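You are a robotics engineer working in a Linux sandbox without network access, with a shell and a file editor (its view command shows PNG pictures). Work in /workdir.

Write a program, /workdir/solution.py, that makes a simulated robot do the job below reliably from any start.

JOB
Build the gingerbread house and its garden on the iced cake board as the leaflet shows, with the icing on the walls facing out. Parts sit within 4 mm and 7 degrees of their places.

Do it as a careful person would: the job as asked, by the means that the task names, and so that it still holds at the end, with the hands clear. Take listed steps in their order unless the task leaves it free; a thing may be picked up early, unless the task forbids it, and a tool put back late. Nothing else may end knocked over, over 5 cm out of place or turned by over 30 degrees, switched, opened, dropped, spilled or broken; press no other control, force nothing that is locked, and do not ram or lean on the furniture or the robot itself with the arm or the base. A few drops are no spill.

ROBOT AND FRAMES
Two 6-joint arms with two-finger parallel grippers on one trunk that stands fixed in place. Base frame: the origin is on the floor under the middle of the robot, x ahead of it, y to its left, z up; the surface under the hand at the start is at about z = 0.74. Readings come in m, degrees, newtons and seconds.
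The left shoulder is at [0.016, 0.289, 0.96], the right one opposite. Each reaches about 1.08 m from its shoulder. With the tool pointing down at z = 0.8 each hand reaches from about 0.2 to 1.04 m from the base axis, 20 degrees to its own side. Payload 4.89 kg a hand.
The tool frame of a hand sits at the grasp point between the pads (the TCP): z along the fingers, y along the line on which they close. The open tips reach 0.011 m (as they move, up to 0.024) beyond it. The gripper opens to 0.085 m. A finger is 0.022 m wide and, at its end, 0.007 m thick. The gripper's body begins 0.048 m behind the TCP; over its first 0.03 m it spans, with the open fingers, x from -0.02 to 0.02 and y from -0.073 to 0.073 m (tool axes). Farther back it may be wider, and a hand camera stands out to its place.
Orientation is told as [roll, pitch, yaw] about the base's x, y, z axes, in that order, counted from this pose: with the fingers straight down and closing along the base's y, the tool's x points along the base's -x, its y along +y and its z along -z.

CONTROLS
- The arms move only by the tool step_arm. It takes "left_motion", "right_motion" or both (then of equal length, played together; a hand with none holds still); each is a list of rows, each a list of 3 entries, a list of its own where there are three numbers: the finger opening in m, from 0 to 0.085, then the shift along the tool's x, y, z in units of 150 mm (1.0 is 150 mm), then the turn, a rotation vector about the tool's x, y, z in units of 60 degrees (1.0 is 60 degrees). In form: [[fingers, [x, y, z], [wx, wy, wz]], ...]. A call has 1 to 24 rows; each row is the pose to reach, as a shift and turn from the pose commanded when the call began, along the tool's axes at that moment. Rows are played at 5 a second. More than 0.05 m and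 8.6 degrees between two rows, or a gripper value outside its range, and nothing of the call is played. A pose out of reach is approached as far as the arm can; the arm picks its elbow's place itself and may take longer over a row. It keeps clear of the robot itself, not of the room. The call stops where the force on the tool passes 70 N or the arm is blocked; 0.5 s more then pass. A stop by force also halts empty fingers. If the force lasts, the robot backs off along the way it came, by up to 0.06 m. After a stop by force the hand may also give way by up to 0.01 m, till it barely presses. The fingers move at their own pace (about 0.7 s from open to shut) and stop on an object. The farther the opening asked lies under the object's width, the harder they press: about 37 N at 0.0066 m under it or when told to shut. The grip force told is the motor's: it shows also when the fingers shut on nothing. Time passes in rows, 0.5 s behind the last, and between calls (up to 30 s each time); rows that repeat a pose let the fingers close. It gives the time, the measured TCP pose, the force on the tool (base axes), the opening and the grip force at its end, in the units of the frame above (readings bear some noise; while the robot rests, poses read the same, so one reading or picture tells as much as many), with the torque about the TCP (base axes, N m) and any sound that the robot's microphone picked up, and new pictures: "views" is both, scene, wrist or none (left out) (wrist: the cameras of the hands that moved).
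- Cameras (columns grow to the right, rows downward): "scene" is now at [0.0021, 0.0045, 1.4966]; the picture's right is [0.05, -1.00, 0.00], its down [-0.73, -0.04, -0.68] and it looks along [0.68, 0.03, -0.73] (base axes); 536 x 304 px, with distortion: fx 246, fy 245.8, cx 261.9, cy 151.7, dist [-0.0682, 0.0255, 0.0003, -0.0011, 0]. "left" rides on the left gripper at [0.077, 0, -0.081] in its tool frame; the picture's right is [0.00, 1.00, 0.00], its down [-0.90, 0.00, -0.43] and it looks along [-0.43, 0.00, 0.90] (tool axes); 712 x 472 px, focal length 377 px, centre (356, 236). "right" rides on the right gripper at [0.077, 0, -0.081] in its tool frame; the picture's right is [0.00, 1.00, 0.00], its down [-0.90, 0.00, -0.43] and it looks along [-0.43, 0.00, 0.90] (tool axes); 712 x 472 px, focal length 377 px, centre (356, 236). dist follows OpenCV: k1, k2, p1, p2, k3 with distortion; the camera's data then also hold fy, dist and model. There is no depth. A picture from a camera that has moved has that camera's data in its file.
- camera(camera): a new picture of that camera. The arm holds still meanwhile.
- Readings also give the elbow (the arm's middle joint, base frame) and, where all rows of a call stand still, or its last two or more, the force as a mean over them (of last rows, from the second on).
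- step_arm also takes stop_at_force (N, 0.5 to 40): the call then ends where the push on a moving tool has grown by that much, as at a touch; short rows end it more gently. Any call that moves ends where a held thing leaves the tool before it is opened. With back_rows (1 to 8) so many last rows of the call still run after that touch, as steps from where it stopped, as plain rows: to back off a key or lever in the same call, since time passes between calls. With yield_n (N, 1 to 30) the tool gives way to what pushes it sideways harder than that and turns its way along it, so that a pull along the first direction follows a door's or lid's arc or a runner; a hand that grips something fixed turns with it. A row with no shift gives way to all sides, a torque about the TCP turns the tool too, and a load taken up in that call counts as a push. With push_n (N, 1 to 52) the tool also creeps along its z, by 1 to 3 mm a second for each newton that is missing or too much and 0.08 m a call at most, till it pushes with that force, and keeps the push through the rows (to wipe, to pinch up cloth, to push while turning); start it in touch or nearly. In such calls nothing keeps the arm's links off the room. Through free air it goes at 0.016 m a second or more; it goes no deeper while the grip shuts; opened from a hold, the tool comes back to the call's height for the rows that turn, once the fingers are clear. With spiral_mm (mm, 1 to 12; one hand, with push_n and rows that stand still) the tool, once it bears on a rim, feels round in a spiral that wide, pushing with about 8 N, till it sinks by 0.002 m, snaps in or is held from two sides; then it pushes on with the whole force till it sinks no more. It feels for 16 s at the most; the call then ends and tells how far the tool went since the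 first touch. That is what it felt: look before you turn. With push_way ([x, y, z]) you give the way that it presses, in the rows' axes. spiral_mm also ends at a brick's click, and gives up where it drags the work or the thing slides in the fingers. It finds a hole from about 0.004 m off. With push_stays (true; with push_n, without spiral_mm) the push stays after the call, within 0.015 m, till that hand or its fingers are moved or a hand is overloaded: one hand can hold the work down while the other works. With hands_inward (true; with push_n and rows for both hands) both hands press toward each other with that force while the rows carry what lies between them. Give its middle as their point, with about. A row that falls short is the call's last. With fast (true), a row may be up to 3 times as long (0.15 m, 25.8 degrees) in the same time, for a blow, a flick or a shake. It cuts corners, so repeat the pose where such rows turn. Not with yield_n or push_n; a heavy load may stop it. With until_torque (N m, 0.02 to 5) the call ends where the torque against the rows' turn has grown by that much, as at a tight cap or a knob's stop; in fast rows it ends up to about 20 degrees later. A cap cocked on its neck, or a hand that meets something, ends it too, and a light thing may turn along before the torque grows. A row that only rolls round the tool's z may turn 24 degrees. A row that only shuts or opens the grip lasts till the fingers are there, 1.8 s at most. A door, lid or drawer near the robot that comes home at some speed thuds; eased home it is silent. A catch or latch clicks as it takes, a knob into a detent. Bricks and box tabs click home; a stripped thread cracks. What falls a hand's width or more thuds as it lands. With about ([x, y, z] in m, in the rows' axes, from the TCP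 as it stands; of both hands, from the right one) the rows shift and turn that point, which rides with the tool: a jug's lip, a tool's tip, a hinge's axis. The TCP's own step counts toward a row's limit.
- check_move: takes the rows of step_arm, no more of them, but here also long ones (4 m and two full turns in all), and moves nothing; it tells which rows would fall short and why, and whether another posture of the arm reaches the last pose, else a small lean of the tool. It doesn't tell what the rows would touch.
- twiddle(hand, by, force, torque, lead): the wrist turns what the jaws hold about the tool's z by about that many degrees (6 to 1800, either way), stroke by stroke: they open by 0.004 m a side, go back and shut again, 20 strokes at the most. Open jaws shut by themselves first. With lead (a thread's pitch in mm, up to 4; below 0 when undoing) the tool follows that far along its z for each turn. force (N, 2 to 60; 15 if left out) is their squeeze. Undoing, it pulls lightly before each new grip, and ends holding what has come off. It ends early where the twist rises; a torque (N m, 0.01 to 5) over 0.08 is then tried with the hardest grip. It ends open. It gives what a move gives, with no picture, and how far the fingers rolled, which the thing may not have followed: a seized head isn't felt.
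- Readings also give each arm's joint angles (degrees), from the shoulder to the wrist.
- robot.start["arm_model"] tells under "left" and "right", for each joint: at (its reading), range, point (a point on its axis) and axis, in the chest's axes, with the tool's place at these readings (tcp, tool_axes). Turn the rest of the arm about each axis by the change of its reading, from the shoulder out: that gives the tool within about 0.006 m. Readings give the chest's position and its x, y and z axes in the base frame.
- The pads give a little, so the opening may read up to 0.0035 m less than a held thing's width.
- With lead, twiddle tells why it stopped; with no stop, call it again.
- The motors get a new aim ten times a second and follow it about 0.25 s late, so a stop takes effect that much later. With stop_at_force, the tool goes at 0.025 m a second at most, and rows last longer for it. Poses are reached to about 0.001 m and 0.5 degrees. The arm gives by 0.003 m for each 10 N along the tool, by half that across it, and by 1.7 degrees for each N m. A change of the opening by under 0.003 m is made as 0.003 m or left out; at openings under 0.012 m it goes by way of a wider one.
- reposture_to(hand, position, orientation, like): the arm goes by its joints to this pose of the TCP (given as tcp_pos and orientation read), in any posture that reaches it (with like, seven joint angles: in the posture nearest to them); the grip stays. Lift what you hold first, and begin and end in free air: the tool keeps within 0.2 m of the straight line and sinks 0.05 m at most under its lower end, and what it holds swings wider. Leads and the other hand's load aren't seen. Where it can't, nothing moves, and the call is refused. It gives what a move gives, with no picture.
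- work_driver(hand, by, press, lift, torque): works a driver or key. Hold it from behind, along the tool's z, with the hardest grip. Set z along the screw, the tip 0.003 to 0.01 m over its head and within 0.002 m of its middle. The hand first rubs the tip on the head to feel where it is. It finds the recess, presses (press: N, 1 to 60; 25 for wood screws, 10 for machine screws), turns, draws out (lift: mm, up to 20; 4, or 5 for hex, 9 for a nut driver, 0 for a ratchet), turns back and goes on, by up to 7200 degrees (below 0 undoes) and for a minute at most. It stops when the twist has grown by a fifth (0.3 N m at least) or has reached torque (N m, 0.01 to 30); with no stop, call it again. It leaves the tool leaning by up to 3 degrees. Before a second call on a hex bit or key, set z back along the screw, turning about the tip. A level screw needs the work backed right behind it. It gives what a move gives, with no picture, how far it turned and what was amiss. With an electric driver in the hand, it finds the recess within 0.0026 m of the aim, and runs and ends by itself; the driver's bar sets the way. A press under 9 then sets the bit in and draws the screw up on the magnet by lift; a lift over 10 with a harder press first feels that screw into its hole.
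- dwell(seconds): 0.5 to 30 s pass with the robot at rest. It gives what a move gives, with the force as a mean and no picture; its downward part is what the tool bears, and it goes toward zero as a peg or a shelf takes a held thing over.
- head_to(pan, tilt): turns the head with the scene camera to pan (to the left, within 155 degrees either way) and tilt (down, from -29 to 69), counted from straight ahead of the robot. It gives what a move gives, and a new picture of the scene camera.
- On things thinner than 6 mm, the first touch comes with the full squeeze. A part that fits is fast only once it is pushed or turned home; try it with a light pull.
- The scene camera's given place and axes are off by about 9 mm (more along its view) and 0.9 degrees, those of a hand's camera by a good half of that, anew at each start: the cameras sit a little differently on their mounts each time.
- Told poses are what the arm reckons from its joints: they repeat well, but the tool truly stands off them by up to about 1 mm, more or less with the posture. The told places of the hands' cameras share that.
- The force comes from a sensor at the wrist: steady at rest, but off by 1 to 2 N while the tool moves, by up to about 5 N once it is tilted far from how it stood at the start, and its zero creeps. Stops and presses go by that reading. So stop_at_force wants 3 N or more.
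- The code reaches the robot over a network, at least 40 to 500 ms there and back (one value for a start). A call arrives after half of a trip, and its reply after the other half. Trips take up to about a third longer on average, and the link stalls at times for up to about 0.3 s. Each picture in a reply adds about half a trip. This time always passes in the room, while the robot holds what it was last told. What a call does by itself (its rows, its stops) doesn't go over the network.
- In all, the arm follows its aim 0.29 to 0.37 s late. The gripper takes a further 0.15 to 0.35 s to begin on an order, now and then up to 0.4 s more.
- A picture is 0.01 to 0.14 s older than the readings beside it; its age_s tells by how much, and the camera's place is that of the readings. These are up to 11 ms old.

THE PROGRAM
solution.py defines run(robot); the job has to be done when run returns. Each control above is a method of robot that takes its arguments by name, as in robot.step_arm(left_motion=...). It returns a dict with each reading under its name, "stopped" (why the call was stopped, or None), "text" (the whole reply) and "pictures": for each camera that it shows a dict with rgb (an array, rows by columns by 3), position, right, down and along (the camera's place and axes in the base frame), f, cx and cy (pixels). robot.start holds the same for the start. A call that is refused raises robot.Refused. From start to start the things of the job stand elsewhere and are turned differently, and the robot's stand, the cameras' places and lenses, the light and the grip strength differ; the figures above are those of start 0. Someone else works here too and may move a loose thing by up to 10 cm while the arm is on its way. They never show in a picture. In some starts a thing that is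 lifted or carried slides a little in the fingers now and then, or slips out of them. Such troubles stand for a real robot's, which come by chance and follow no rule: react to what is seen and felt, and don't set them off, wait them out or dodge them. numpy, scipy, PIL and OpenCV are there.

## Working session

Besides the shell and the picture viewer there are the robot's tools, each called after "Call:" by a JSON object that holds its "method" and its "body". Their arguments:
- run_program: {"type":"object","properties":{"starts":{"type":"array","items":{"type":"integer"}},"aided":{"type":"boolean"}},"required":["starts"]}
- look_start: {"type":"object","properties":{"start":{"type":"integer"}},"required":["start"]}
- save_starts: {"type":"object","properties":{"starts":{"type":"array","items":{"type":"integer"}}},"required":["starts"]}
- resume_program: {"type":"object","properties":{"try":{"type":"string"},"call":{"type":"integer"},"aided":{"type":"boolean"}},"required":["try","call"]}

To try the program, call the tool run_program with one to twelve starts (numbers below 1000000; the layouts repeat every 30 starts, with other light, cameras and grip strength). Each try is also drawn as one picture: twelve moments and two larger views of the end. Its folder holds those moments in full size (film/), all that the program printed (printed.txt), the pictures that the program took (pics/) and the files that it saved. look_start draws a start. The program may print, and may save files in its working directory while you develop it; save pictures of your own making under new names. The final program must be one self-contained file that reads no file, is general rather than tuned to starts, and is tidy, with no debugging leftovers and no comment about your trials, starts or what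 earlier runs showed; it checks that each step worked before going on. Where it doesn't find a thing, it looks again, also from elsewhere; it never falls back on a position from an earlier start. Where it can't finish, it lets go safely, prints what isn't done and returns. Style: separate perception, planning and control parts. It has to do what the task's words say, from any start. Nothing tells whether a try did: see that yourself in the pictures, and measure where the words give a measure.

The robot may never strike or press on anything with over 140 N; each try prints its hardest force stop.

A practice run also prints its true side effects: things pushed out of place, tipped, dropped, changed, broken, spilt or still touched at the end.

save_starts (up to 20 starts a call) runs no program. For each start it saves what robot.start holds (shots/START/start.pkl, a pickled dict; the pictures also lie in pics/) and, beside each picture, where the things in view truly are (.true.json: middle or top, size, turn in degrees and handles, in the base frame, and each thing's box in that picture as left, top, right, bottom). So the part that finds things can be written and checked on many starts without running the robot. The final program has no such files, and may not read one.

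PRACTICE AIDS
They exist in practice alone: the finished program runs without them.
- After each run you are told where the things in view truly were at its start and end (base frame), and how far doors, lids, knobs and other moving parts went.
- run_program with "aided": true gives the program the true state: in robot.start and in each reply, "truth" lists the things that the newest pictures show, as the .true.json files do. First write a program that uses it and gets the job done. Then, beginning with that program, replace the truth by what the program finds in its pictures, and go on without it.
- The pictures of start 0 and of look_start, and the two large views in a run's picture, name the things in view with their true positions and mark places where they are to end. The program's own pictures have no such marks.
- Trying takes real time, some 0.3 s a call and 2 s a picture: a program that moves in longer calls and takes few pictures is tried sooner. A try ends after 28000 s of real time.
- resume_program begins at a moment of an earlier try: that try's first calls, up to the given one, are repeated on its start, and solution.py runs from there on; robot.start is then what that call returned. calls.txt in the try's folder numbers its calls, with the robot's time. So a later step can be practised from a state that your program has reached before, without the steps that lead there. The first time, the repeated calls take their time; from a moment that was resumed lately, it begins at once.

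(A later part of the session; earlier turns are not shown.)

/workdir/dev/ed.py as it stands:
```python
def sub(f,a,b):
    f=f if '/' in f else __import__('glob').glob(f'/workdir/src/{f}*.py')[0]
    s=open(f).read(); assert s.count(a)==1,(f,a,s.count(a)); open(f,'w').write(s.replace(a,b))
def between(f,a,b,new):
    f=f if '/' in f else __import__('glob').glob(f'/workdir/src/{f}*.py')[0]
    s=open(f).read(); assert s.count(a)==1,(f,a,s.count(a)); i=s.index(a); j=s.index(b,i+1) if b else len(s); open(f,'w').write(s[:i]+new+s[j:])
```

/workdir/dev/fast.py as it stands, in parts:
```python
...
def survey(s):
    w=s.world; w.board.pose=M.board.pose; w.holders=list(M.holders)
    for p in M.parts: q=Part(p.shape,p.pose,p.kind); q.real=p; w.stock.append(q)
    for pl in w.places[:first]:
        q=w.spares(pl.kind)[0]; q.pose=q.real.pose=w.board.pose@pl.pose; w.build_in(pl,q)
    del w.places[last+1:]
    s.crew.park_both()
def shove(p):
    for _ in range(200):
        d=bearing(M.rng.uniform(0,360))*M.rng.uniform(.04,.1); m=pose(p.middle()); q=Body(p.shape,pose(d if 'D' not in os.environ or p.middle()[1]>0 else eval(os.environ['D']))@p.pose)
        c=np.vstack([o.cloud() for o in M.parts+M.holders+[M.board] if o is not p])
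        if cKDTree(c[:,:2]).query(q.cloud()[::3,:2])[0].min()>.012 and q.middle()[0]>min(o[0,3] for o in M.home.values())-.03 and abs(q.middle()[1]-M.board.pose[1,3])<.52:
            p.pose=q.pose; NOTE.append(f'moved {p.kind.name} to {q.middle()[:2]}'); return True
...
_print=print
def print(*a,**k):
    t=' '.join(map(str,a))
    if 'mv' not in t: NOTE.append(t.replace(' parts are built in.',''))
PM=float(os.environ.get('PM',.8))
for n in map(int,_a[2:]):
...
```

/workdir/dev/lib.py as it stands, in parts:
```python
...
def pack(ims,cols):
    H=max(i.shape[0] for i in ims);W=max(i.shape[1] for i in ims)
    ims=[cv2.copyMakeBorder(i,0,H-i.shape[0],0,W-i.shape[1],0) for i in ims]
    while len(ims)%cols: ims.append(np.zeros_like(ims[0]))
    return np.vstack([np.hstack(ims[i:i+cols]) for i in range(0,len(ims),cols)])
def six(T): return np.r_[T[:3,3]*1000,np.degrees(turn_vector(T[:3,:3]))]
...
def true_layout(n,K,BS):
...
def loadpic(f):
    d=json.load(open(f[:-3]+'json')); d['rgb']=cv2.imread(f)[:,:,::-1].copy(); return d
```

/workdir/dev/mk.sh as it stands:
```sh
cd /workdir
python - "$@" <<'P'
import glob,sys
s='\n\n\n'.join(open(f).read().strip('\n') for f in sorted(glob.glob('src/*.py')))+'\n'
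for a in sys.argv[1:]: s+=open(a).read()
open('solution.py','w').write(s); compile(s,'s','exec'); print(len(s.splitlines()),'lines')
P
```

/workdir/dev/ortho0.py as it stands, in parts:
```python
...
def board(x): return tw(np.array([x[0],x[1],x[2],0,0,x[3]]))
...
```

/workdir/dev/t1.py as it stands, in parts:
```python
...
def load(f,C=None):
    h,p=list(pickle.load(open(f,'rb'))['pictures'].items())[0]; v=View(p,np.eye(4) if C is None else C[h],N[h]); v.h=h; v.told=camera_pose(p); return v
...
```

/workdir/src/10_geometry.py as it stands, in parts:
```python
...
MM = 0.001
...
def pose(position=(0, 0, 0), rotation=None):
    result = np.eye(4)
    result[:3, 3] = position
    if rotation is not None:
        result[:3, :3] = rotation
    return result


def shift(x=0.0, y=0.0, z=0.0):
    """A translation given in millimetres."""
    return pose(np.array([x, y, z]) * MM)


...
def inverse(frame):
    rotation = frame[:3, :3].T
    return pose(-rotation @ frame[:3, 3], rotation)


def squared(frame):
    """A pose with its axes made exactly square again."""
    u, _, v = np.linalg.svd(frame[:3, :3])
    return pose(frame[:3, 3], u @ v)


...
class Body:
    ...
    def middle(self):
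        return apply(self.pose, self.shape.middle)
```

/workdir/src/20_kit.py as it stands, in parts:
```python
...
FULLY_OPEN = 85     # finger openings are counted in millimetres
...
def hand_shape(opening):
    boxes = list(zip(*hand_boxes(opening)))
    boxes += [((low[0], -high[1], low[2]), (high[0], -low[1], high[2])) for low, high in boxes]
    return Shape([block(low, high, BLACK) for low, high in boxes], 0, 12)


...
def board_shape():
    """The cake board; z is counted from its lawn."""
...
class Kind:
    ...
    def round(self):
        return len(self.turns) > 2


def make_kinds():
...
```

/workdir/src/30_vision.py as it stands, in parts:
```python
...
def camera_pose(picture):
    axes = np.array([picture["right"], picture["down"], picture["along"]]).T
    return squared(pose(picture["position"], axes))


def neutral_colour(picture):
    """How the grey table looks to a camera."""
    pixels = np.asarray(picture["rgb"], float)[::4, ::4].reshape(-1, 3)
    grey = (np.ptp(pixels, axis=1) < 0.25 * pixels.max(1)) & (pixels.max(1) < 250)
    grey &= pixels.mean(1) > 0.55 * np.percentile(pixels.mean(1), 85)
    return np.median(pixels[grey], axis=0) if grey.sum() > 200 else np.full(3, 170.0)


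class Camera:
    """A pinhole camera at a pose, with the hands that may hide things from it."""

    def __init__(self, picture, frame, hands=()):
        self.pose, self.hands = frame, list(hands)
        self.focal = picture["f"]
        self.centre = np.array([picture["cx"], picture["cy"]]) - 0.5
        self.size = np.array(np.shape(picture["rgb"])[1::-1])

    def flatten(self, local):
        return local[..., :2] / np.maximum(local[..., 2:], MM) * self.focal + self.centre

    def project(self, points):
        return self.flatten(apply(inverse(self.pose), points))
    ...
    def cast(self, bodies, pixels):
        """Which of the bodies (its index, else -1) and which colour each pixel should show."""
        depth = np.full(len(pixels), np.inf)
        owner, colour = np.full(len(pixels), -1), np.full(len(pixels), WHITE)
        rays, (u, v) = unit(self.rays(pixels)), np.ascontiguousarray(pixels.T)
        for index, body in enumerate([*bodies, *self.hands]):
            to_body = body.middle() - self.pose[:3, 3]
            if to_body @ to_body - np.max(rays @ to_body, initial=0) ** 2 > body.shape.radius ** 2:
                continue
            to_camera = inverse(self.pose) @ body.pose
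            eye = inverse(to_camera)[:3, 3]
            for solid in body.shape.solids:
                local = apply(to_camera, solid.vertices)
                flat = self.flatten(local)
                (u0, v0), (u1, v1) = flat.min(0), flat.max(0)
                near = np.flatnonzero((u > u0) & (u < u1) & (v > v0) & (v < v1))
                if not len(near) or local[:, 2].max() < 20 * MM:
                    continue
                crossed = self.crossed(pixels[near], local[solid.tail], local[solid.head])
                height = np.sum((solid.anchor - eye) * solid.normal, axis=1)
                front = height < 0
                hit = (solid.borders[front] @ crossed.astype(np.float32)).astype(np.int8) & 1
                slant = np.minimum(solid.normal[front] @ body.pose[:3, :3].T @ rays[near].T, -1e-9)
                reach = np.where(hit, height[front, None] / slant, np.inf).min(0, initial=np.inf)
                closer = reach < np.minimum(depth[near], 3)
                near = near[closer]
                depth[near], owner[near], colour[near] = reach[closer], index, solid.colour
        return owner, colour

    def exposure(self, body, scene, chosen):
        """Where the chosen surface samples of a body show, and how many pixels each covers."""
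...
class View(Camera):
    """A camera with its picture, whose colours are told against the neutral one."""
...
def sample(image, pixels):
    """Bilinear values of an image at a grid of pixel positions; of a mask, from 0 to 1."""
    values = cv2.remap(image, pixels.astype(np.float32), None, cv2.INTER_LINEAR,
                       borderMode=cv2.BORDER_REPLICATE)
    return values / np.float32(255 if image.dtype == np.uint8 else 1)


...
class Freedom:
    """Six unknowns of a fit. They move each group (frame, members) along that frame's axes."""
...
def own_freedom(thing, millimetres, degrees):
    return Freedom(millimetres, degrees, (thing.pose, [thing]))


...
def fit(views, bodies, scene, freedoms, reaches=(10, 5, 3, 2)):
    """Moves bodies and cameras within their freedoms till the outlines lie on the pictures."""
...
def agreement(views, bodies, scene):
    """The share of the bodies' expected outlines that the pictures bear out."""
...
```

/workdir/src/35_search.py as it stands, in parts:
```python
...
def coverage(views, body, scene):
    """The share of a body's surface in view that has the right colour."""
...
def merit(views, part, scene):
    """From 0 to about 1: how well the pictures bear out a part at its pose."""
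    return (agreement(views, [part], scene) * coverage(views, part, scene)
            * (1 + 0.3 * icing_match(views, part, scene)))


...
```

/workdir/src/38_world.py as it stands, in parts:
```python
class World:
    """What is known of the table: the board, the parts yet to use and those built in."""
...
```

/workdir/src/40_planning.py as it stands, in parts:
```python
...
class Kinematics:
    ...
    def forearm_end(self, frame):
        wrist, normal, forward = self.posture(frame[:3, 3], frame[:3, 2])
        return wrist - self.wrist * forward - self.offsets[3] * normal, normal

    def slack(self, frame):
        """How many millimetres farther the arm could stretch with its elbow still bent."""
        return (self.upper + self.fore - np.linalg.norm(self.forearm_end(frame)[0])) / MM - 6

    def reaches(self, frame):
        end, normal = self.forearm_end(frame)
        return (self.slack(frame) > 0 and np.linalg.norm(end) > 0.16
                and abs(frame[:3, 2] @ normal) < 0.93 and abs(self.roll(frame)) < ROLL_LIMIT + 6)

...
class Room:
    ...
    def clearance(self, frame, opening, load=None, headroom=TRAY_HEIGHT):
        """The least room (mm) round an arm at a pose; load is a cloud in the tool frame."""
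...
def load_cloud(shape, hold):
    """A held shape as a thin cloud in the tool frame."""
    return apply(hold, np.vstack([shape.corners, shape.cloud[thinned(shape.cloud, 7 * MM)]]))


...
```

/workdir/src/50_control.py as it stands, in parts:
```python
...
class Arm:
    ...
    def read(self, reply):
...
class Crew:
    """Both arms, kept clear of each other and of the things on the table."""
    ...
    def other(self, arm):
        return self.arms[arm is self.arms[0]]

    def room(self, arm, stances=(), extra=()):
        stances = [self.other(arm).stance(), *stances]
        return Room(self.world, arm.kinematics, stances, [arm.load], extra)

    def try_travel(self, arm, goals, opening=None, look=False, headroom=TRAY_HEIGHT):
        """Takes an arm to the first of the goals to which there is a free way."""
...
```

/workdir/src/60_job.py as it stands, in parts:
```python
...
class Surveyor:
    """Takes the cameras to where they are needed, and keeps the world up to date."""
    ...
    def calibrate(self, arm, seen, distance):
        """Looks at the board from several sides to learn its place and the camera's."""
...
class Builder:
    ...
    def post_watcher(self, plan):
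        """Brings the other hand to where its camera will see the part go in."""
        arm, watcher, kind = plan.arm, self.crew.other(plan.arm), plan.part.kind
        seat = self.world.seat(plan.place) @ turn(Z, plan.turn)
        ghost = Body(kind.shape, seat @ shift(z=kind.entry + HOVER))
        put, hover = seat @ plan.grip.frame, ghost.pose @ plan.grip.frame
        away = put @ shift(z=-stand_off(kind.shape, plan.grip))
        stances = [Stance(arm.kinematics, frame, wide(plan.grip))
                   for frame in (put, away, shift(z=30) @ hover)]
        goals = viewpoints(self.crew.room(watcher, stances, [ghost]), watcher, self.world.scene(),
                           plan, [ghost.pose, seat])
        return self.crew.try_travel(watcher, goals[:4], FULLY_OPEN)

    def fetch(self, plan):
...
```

```bash
cd /workdir; export OMP_NUM_THREADS=1 OPENBLAS_NUM_THREADS=1; python - <<'E'
exec(open('dev/ed.py').read())
sub('40','''        end, normal = self.forearm_end(frame)
        return (self.slack(frame) > 0 and np.linalg.norm(end) > 0.16
''','''        """Whether a pose is well away from the arm's limits and its singular postures."""
        end, normal = self.forearm_end(frame)
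        wrist = frame[:3, 3] - self.hand * frame[:3, 2] - self.base
        return (self.slack(frame) > 0 and np.linalg.norm(end) > 0.18 and np.hypot(*wrist[:2]) > 0.21
''')
sub('60','''        return self.crew.try_travel(watcher, goals[:4], FULLY_OPEN)
''','''        for goal in goals[:4]:
            try:
                if self.crew.try_travel(watcher, [goal], FULLY_OPEN):
                    return True
            except Trouble as trouble:
                print(f"One viewpoint less: {trouble}.")
        return False
''')
E
rm -f v/a.png; python - <<'E'
exec(open('/workdir/dev/lib.py').read())
import os
fs=sorted(glob.glob('/workdir/runs/032_start175/pics/*right.json'),key=lambda f:int(os.path.basename(f).split('_')[0])); ims=[]
for f in fs[-22:]:
    j=json.load(open(f)); T=camera_pose(j); L=np.array([.696,-.38,.794])
    if np.linalg.norm(T[:3,3]-L)<.22: print(f[-14:],T[:3,3],T[:3,2]); ims.append(cv2.resize(cv2.imread(f[:-4]+'png'),None,fx=.7,fy=.7,interpolation=cv2.INTER_AREA))
cv2.imwrite('v/a.png',pack(ims[-2:],2))
E
(python dev/fast.py 0 17 $(seq 300 329) > /tmp/f3.txt &) 
```

```text
421_right.json [ 0.73 -0.37  0.9 ] [ 0.44  0.   -0.9 ]
476_right.json [ 0.62 -0.38  0.96] [ 0.43 -0.01 -0.9 ]
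```

View /workdir/v/a.png

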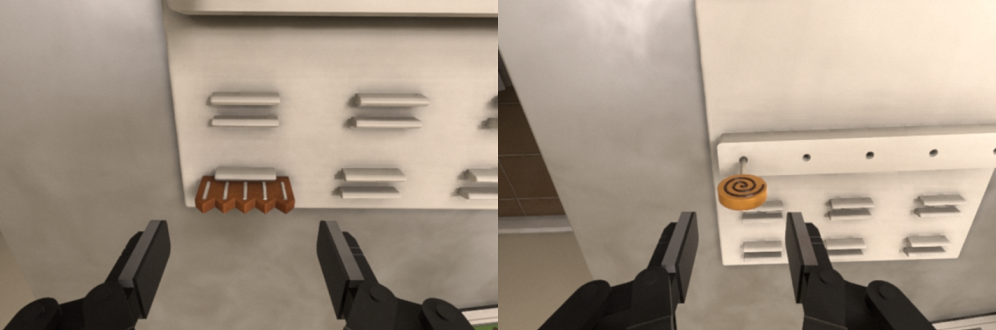

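```bash
cd /workdir; export OMP_NUM_THREADS=1 OPENBLAS_NUM_THREADS=1; rm -f v/a.png; python - <<'E'
exec(open('/workdir/dev/lib.py').read())
import os
num=lambda f:int(os.path.basename(f).split('_')[0])
fs=sorted(glob.glob('/workdir/runs/032_start175/pics/*t.json'),key=num); ims=[]
for f in fs[8:26]+[f for f in fs if 440<num(f)<477]:
    T=camera_pose(json.load(open(f))); print(os.path.basename(f)[:5],T[:3,3],end='; ')
for f in fs[12:16]: ims.append(cv2.resize(cv2.imread(f[:-4]+'png'),None,fx=.8,fy=.8,interpolation=cv2.INTER_AREA))
cv2.imwrite('v/a.png',pack(ims,2))
E
```

```text
012_r [ 0.58 -0.16  0.95]; 014_r [ 0.77 -0.14  0.98]; 018_l [0.6  0.56 1.07]; 019_l [0.58 0.4  1.12]; 021_l [0.44 0.32 1.05]; 022_l [0.56 0.19 1.08]; 023_r [ 0.61 -0.47  1.06]; 025_r [ 0.59 -0.32  1.1 ]; 026_r [ 0.46 -0.26  1.03]; 028_r [ 0.57 -0.14  1.06]; 033_l [0.64 0.3  0.94]; 043_r [ 0.67 -0.19  0.91]; 046_l [0.64 0.08 0.92]; 047_r [ 0.67 -0.19  0.91]; 050_l [0.64 0.08 0.9 ]; 052_r [ 0.67 -0.19  0.91]; 054_l [0.64 0.08 0.93]; 055_r [ 0.67 -0.19  0.91]; 441_l [0.65 0.22 0.88]; 446_l [0.72 0.47 0.96]; 451_l [0.69 0.6  1.07]; 452_l [0.67 0.44 1.12]; 453_l [0.54 0.37 1.05]; 454_l [0.66 0.24 1.07]; 457_r [ 0.54 -0.27  1.06]; 458_r [ 0.52 -0.12  1.1 ]; 459_r [ 0.39 -0.05  1.03]; 460_r [0.51 0.07 1.06]; 464_l [0.6  0.56 1.07]; 465_l [0.58 0.4  1.12]; 466_l [0.44 0.33 1.05]; 467_l [0.56 0.19 1.07]; 469_r [ 0.61 -0.47  1.06]; 470_r [ 0.59 -0.32  1.1 ]; 471_r [ 0.46 -0.26  1.03]; 472_r [ 0.57 -0.14  1.06]; 476_r [ 0.62 -0.38  0.96]; 
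```

View /workdir/v/a.png

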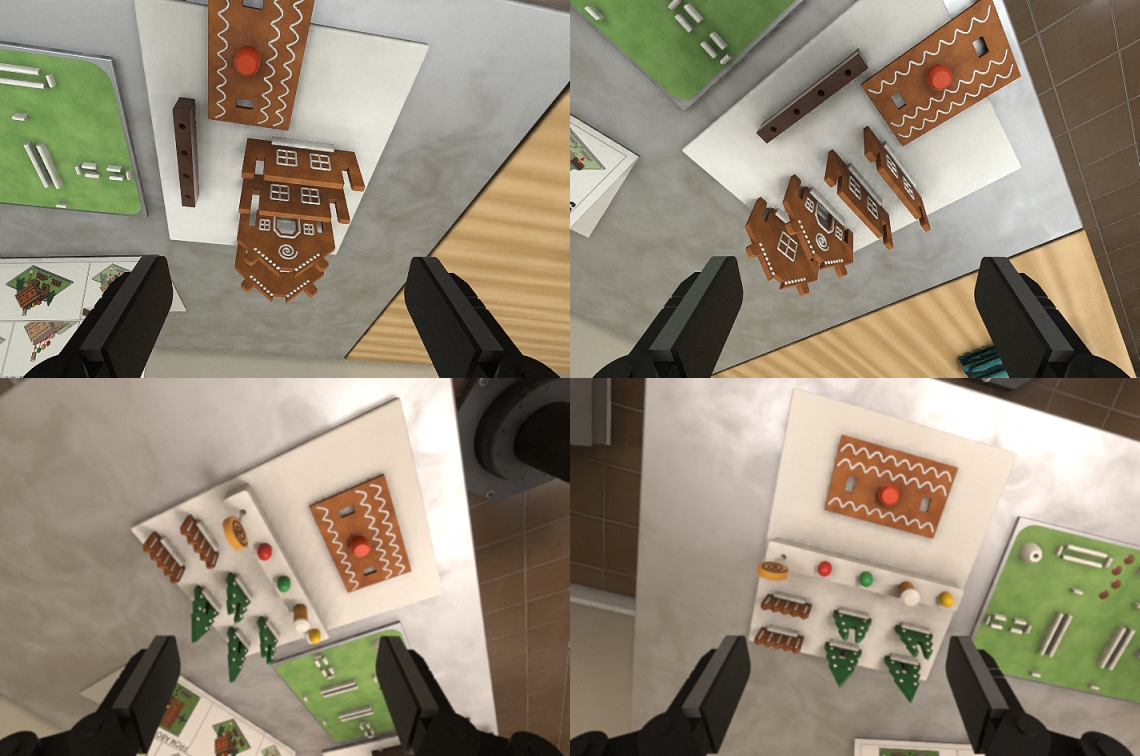

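```bash
cd /workdir; export OMP_NUM_THREADS=1 OPENBLAS_NUM_THREADS=1; cat > dev/lolly.py <<'E'
import sys,os
exec(open('/workdir/dev/lib.py').read())
if os.environ.get('X'): exec(os.environ['X'])
K=make_kinds(); BS=board_shape(); num=lambda f:int(os.path.basename(f).split('_')[0])
for d in [d for a in sys.argv[1:] for d in sorted(glob.glob(f'/workdir/runs/{a}*'))]:
    n=int(d.split('start')[1]); fs=sorted(glob.glob(d+'/pics/*right.png'),key=num); ne=neutral_colour(loadpic(fs[0]))
    b,ps=true_layout(n,K,BS); sc=[b]+ps+[Body(p.kind.holder,p.pose) for p in ps if p.kind.holder]
    NOM=squared(pose([.077,0,-.081],np.array([[0,1,0],[-.9026,0,-.4305],[-.4305,0,.9026]]).T))
    vs=[View(p,camera_pose(p),ne,[Body(hand_shape(85),camera_pose(p)@inverse(NOM))]) for p in map(loadpic,fs[5:9])]; R=[p for p in ps if p.pose[1,3]<0]
    for r in((24,14,8),(8,4,2)): fit(vs,[b]+R,sc,[Freedom(6,.8,*((v.pose,[v]) for v in vs))]+[own_freedom(p,.5,.3) for p in R],r)
    L=[p for p in R if p.kind.name=='lollipop'][0]; sh=[]
    for v in vs:
        px,ar=v.exposure(L,sc,np.flatnonzero(L.shape.face_colour==L.kind.colour)); r,g,bl=sample(v.rgb,px[ar>0][None])[0].T if (ar>0).any() else np.zeros((3,0)); sh.append(np.c_[(r-g)/(r+g+.08),(g-bl)/(g+bl+.08),np.maximum(r,g)])
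    sh=np.vstack(sh); sh=sh[sh[:,2]>np.median(sh[:,2])]
    print(n,ne.round(),'agr %.2f cov %.2f'%(agreement(vs,[L],sc),coverage(vs,L,sc)),np.median(sh,0),'others min %.2f %s'%min((merit(vs,p,sc),p.kind.name[:6]) for p in R if p is not L),flush=True)
E
python dev/lolly.py 032
```

```text
170 [188. 177. 159.] agr 0.95 cov 0.96 [0.13 0.22 1.03] others min 0.67 yellow
171 [157. 149. 139.] agr 0.96 cov 0.95 [0.13 0.22 1.03] others min 0.64 yellow
172 [159. 157. 145.] agr 0.96 cov 0.95 [0.14 0.22 1.04] others min 0.60 yellow
173 [156. 148. 142.] agr 0.96 cov 0.95 [0.14 0.24 0.89] others min 0.63 yellow
174 [181. 173. 164.] agr 0.97 cov 0.97 [0.14 0.24 0.89] others min 0.68 yellow
175 [178. 165. 153.] agr 0.89 cov 0.92 [0.14 0.19 0.88] others min 0.60 yellow
176 [190. 183. 170.] agr 0.94 cov 0.91 [0.13 0.21 0.94] others min 0.61 yellow
178 [184. 171. 156.] agr 0.97 cov 0.96 [0.13 0.23 1.  ] others min 0.68 yellow
179 [174. 169. 159.] agr 0.96 cov 0.96 [0.15 0.24 0.96] others min 0.66 yellow
182 [157. 148. 131.] agr 0.95 cov 0.94 [0.15 0.24 0.99] others min 0.60 yellow
185 [169. 157. 144.] agr 0.94 cov 0.95 [0.14 0.24 0.92] others min 0.69 yellow
211 [170. 176. 173.] agr 0.94 cov 0.95 [0.14 0.22 0.89] others min 0.62 yellow
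```

```bash
cd /workdir; export OMP_NUM_THREADS=1 OPENBLAS_NUM_THREADS=1; cat > dev/resurvey.py <<'E'
"""replays the survey of runs from their pictures; env X = code to exec first, V=1 verbose"""
import sys,os
exec(open('/workdir/dev/lib.py').read())
if os.environ.get('X'): exec(os.environ['X'])
_mk=make_kinds(); make_kinds=lambda:_mk; num=lambda f:int(os.path.basename(f).split('_')[0])
NOM=squared(pose([.077,0,-.081],np.array([[0,1,0],[-.9026,0,-.4305],[-.4305,0,.9026]]).T))
class A: pass
class C:
    def __init__(s,d):
        s.arms=[]
        for h,o in(('left',1),('right',-1)):
            a=A(); a.outward=o; a.fs=sorted(glob.glob(f'{d}/pics/*{h}.png'),key=num); a.neutral=neutral_colour(loadpic(a.fs.pop(0))); a.mount=Body(None,NOM); s.arms.append(a)
    park=park_both=other=lambda *a:None
    def look_around(s,a,*_):
        ps=[loadpic(a.fs.pop(0)) for _ in range(4)]; T=[camera_pose(p)@inverse(NOM) for p in ps]
        return [View(p,t@a.mount.pose,a.neutral,[Body(hand_shape(85),t)]) for p,t in zip(ps,T)]
_fr=find_rack
def find_rack(cs,slots,z):
    r=_fr(cs,slots,z); OUT.append(f'rack {len(r[0])}/{len(slots)}'); return r
if os.environ.get('V'):
    _me=merit
    def merit(v,p,s): m=_me(v,p,s); print(' ',p.kind.name[:6],(p.middle()*1000).round()[:2],round(six(p.pose)[5]),'%.2f'%m,end=';'); return m
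for d in [d for a in sys.argv[1:] for d in sorted(glob.glob(f'/workdir/runs/{a}*'))]:
    n=int(d.split('start')[1]); w=World(); b,ps=true_layout(n,w.kinds,w.board.shape); s=Surveyor(w,C(d)); OUT=[]; s.BESIDE_BOARD=s.BESIDE_BOARD[:1]; t=time.time()
    def fb():
        w.board.pose=b.pose; seen={}; OUT.append(all([s.calibrate(a,seen,.3) for a in s.crew.arms])); return seen
    s.find_board=fb; s.survey()
    e=[(min(np.linalg.norm(p.middle()-q.middle()) for q in ps if q.kind is p.kind)*1000,p.kind.name[:6]) for p in w.stock]
    print(n,*OUT,len(w.stock),'worst %.1f %s'%max(e),'%.0fs'%(time.time()-t),flush=True)
E
V=1 python dev/resurvey.py 032_start175 | tr -s ' '
```

```text
 side w [637. 376.] -89 0.90; side w [687. 377.] -89 0.85; door g [746. 379.] -89 0.85; window [807. 380.] -89 1.20; low tr [ 759. -194.] -90 0.66; low tr [ 760. -280.] -90 0.66; fence [ 760. -364.] -90 0.65; tall t [ 809. -194.] -90 0.74; tall t [ 810. -279.] -90 0.73; fence [ 810. -364.] -90 0.75; yellow [ 695. -180.] -90 0.60; chimne [ 695. -230.] -90 0.71; green [ 695. -280.] -90 0.75; red gu [ 695. -330.] -90 0.66; lollip [ 695. -380.] -90 0.00; roof p [ 590. -280.] 90 0.69; roof p [ 577. -280.] -90 0.24; roof p [ 590. -280.] -90 0.95; roof p [547. 314.] 0 0.68; roof p [547. 327.] -180 0.22; roof p [547. 314.] -180 0.94; roof p [835. 381.] 69 0.01; ridge [664. 252.] 1 0.84; ridge [ 803. -379.] 139 0.08; lollip [ 695. -380.] -90 0.00; lollip [ 695. -380.] -90 0.00; lollip [ 699. -381.] 90 0.00; lollip [ 574. -292.] 154 0.37; lollip [786. 352.] 138 0.08; lollip [779. 410.] 40 0.49; lollip [774. 362.] 132 0.00; lollip [770. 399.] 53 0.41; lollip [ 579. -283.] 65 0.14; lollip [776. 382.] 54 0.30; lollip [790. 367.] 60 0.13; lollip [787. 395.] 120 0.06; lollip [733. 361.] 126 0.13; lollip [ 570.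 -262.] 175 0.15;175 True rack 4/4 rack 10/11 18 worst 793.4 lollip 18s
```

```bash
cd /workdir; export OMP_NUM_THREADS=1 OPENBLAS_NUM_THREADS=1; X='
_m0=merit
def merit(v,p,s):
    if p.kind.name=="lollipop":
        print(six(p.pose),[(round(agreement([u],[p],s),2),round(coverage([u],p,s),2)) for u in v],[u.pose[:3,3] for u in v]); sys.exit()
    return _m0(v,p,s)
' python dev/resurvey.py 032_start175
```

```text
[ 695.22 -379.65  753.08    0.      0.    -89.82] [(np.float64(0.0), np.float64(0.0)), (np.float64(0.0), np.float64(0.0)), (np.float64(0.0), np.float64(0.0)), (np.float64(0.0), np.float64(0.0))] [array([ 0.6 , -0.48,  1.07]), array([ 0.58, -0.32,  1.11]), array([ 0.45, -0.25,  1.04]), array([ 0.57, -0.13,  1.06])]
```

```bash
cd /workdir; export OMP_NUM_THREADS=1 OPENBLAS_NUM_THREADS=1; rm -f v/a.png; X='
_m0=merit
def merit(v,p,s):
    if p.kind.name=="lollipop":
        for u in v:
            px,ar=u.exposure(p,s,spread_out(p,240)); o=Outline(u,p,s); r,g,b=sample(u.rgb,px[ar>0][None])[0].T
            print(round(ar.sum()),len(o.points),px.mean(0),np.median(np.c_[(r-g)/(r+g+.08),(g-b)/(g+b+.08),r],0),[round(float(sample(u.mask(c),px[ar>0][None]).mean()),2) for c in range(10)])
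        cv2.imwrite("v/a.png",pack([draw(u,[q for q in s if isinstance(q,Part)],s,2,(p.middle(),140,120)) for u in v],4)); sys.exit()
    return _m0(v,p,s)
' python dev/resurvey.py 032_start175
```

```text
Traceback (most recent call last):
  File "/workdir/dev/resurvey.py", line 27, in <module>
    s.find_board=fb; s.survey()
                     ~~~~~~~~^^
  File "/workdir/src/60_job.py", line 26, in survey
    self.take_stock(carvings)
    ~~~~~~~~~~~~~~~^^^^^^^^^^
  File "/workdir/src/60_job.py", line 99, in take_stock
    parts, holders = find_rack(carvings, slots, world.table_z)
                     ~~~~~~~~~^^^^^^^^^^^^^^^^^^^^^^^^^^^^^^^^
  File "/workdir/dev/resurvey.py", line 19, in find_rack
    r=_fr(cs,slots,z); OUT.append(f'rack {len(r[0])}/{len(slots)}'); return r
  File "/workdir/src/35_search.py", line 171, in find_rack
    merits = np.array([merit(views, part, scene) for part in parts])
                       ~~~~~^^^^^^^^^^^^^^^^^^^^
  File "<string>", line 6, in merit
  File "/workdir/src/30_vision.py", line 185, in sample
    values = cv2.remap(image, pixels.astype(np.float32), None, cv2.INTER_LINEAR,
cv2.error: OpenCV(4.12.0) /io/opencv/modules/imgproc/src/imgwarp.cpp:1703: error: (-215:Assertion failed) !_map1.empty() in function 'remap'
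```

```bash
cd /workdir; export OMP_NUM_THREADS=1 OPENBLAS_NUM_THREADS=1; X='
_m0=merit
def merit(v,p,s):
    if p.kind.name=="lollipop":
        print(p.pose,p.middle(),s.index(p),len(s),p.shape.radius)
        for u in v:
            px,ar=u.exposure(p,s,spread_out(p,240)); o,c=u.cast(s,px); print(px.mean(0),np.unique(o,return_counts=True),np.unique(c,return_counts=True),np.abs(u.pose[:3,:3]@u.pose[:3,:3].T-np.eye(3)).max())
        pickle.dump(([b.pose for b in s],[u.pose for u in v]),open("/tmp/l.pkl","wb")); sys.exit()
    return _m0(v,p,s)
' python dev/resurvey.py 032_start175
```

```text
[[ 0.    1.    0.    0.7 ]
 [-1.    0.    0.   -0.38]
 [ 0.    0.    1.    0.75]
 [ 0.    0.    0.    1.  ]] [ 0.7  -0.38  0.79] 10 22 0.041194659848091966
[298.   187.64] (array([22]), array([240])) (array([1]), array([240])) 6.845128337172283e-16
[257.19 235.66] (array([22]), array([240])) (array([1]), array([240])) 6.661338147750939e-16
[267.11 283.22] (array([22]), array([240])) (array([1]), array([240])) 1.1102230246251565e-15
[314.56 319.77] (array([22]), array([240])) (array([1]), array([240])) 8.881784197001252e-16
```

```bash
cd /workdir; export OMP_NUM_THREADS=1 OPENBLAS_NUM_THREADS=1; python - <<'E'
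exec(open('dev/ed.py').read())
sub('30','''local[:, 2].max() < 20 * MM:''','''local[:, 2].max() < self.HOUSING:''')
sub('30','''    """A pinhole camera at a pose, with the hands that may hide things from it."""

''','''    """A pinhole camera at a pose, with the hands that may hide things from it."""

    HOUSING = 35 * MM   # a solid that ends so near the lens is the camera itself

''')
E
timeout 570 python dev/resurvey.py 032; wc -l /tmp/f3.txt
```

```text
170 True rack 4/4 rack 11/11 18 worst 0.9 window 16s
171 True rack 4/4 rack 11/11 18 worst 1.6 chimne 17s
172 True rack 4/4 rack 11/11 18 worst 1.9 lollip 16s
173 True rack 4/4 rack 11/11 18 worst 2.0 lollip 17s
174 True rack 4/4 rack 11/11 18 worst 1.1 lollip 17s
175 True rack 4/4 rack 11/11 18 worst 1.9 lollip 15s
176 True rack 4/4 rack 11/11 17 worst 1.2 lollip 18s
178 True rack 4/4 rack 11/11 17 worst 1.4 lollip 17s
179 True rack 4/4 rack 11/11 18 worst 1.9 lollip 15s
182 True rack 4/4 rack 11/11 18 worst 2.2 lollip 15s
185 True rack 4/4 rack 11/11 18 worst 0.9 lollip 16s
211 True rack 4/4 rack 11/11 18 worst 1.8 lollip 17s
13 /tmp/f3.txt
```

```bash
cd /workdir; for i in $(seq 56); do pgrep -f dev/fast.py >/dev/null || break; sleep 10; done; wc -l /tmp/f3.txt; grep -hE 'Trouble|Not done|HITS|UNW|MOCK|Giving|less' /tmp/f3.txt | cut -c1-300
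```

```text
30 /tmp/f3.txt
320 20 L4 L7 L4 L4 moved ridge bar to [0.48 0.27] v4 Trouble: the right arm has no free way. v4 Trouble: the right arm has no free way. v4 Trouble: the right arm has no free way. v4 Trouble: the right arm has no free way. v4 Trouble: the right arm has no free way. Trouble: the right arm has no free 
```

```bash
cd /workdir; export OMP_NUM_THREADS=1 OPENBLAS_NUM_THREADS=1; V=1 python dev/resurvey.py 032_start176 032_start178 | tr -s ' ' | sed 's/.*lollip \[[^;]*;//' | cut -c1-700; cat > /tmp/q.py <<'E'
src=open('/workdir/dev/fast.py').read().replace("PM=float(","""_tt=Crew.try_travel; CN=[0]
def tt(s,arm,goals,opening=None,*a,**k):
    r=_tt(s,arm,goals,opening,*a,**k)
    if not r and len(goals)==1:
        g=goals[0]; room=s.room(arm); load=load_cloud(arm.load.shape,arm.hold) if arm.load else None
        _print(arm.side,bool(arm.load),arm.pose[:3,3],g[:3,3],g[:3,2],[round(room.clearance(shift(z=h)@g,round(opening or arm.width),load)) for h in(0,20,40,80,160)],[round(room.clearance(shift(z=h)@arm.pose,round(arm.width),load)) for h in(0,20,40,80,160)],'other',s.other(arm).pose[:3,3]); CN[0]+=1
        if CN[0]>3: sys.exit()
    return r
Crew.try_travel=tt
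PM=float(""")
exec(src)
E
python /tmp/q.py 0 17 320
```

```text
 roof p [ 441. -277.] 85 0.92; roof p [ 428. -276.] -95 0.44; roof p [ 441. -277.] -95 0.68; roof p [695. 449.] 101 0.03; roof p [680. 447.] 51 0.02; roof p [693. 468.] 55 0.04; roof p [672. 464.] 132 0.01; roof p [663. 423.] 48 0.00; roof p [693. 437.] 88 0.01; roof p [658. 460.] 145 0.00; roof p [668. 478.] 125 0.01; roof p [658. 434.] 37 0.00; roof p [703. 443.] 76 0.00; roof p [693. 482.] 95 0.00; ridge [546. 328.] 17 0.83; ridge [ 629. -316.] 152 0.02;176 True rack 4/4 rack 11/11 17 worst 1.2 lollip 15s
 roof p [ 540. -329.] 90 0.70; roof p [ 527. -329.] -90 0.25; roof p [ 540. -329.] -90 0.98; roof p [792. 350.] 93 0.02; roof p [792. 332.] 148 0.03; roof p [776. 326.] 1 0.08; roof p [775. 342.] 151 0.01; roof p [808. 324.] 1 0.03; roof p [774. 364.] 116 0.01; roof p [784. 315.] 16 0.00; roof p [806. 339.] 160 0.00; roof p [769. 305.] 15 0.00; roof p [798. 362.] 74 0.00; roof p [761. 329.] 39 0.00; ridge [674. 176.] 85 0.92; ridge [ 783. -380.] 70 0.01;178 True rack 4/4 rack 11/11 17 worst 1.4 lollip 14s
right False [ 0.42 -0.28  1.01] [0.44 0.28 0.82] [ 0.64 -0.07 -0.77] [-59, -68, -68, -71, -101] [40, 40, 40, 40, 40] other [0.37 0.18 1.  ]
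right False [ 0.42 -0.28  1.01] [0.44 0.28 0.82] [ 0.64 -0.07 -0.77] [-18, -12, -9, -9, 0] [40, 40, 40, 40, 40] other [0.42 0.52 1.01]
right False [ 0.42 -0.28  1.01] [0.44 0.28 0.82] [ 0.64 -0.07 -0.77] [-31, -35, -36, -29, -29] [40, 40, 40, 40, 40] other [0.42 0.74 1.01]
right False [ 0.42 -0.28  1.01] [0.44 0.28 0.82] [ 0.64 -0.07 -0.77] [-43, -45, -63, -73, -85] [40, 40, 40, 40, 40] other [0.39 0.2  1.  ]
```

```bash
cd /workdir; export OMP_NUM_THREADS=1 OPENBLAS_NUM_THREADS=1; sed -i 's/M.rng.uniform(.04,.1)/M.rng.uniform(.055,.1)/' dev/fast.py; PM=1 timeout 575 python dev/fast.py 4 6 $(seq 20 30 470) $(seq 2 30 160) $(seq 22 30 160) $(seq 26 30 160) $(seq 16 30 160) $(seq 600 629) > /tmp/f4.txt; wc -l /tmp/f4.txt; grep -hE 'Trouble|Not done|HITS|UNW|MOCK|Giving|less' /tmp/f4.txt | cut -c1-200; sh dev/mk.sh; cp -r src old/src_033; awk 'length>100{print FILENAME": "FNR}' solution.py; md5sum solution.py
```

```text
67 /tmp/f4.txt
80 20 moved ridge bar to [0.51 0.25] v4 Not done: the place of a ridge bar isn't filled. Not done: the place of a roof panel isn't filled. Not done: the place of a roof panel isn't filled. 4 of 7  (1s
628 28 moved ridge bar to [0.76 0.18] v4 Not done: the place of a ridge bar isn't filled. Not done: the place of a roof panel isn't filled. Not done: the place of a roof panel isn't filled. 4 of 7  (1
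2074 lines
f7c2593cc5eeef5f4fd18bcacfb475e8  solution.py
```

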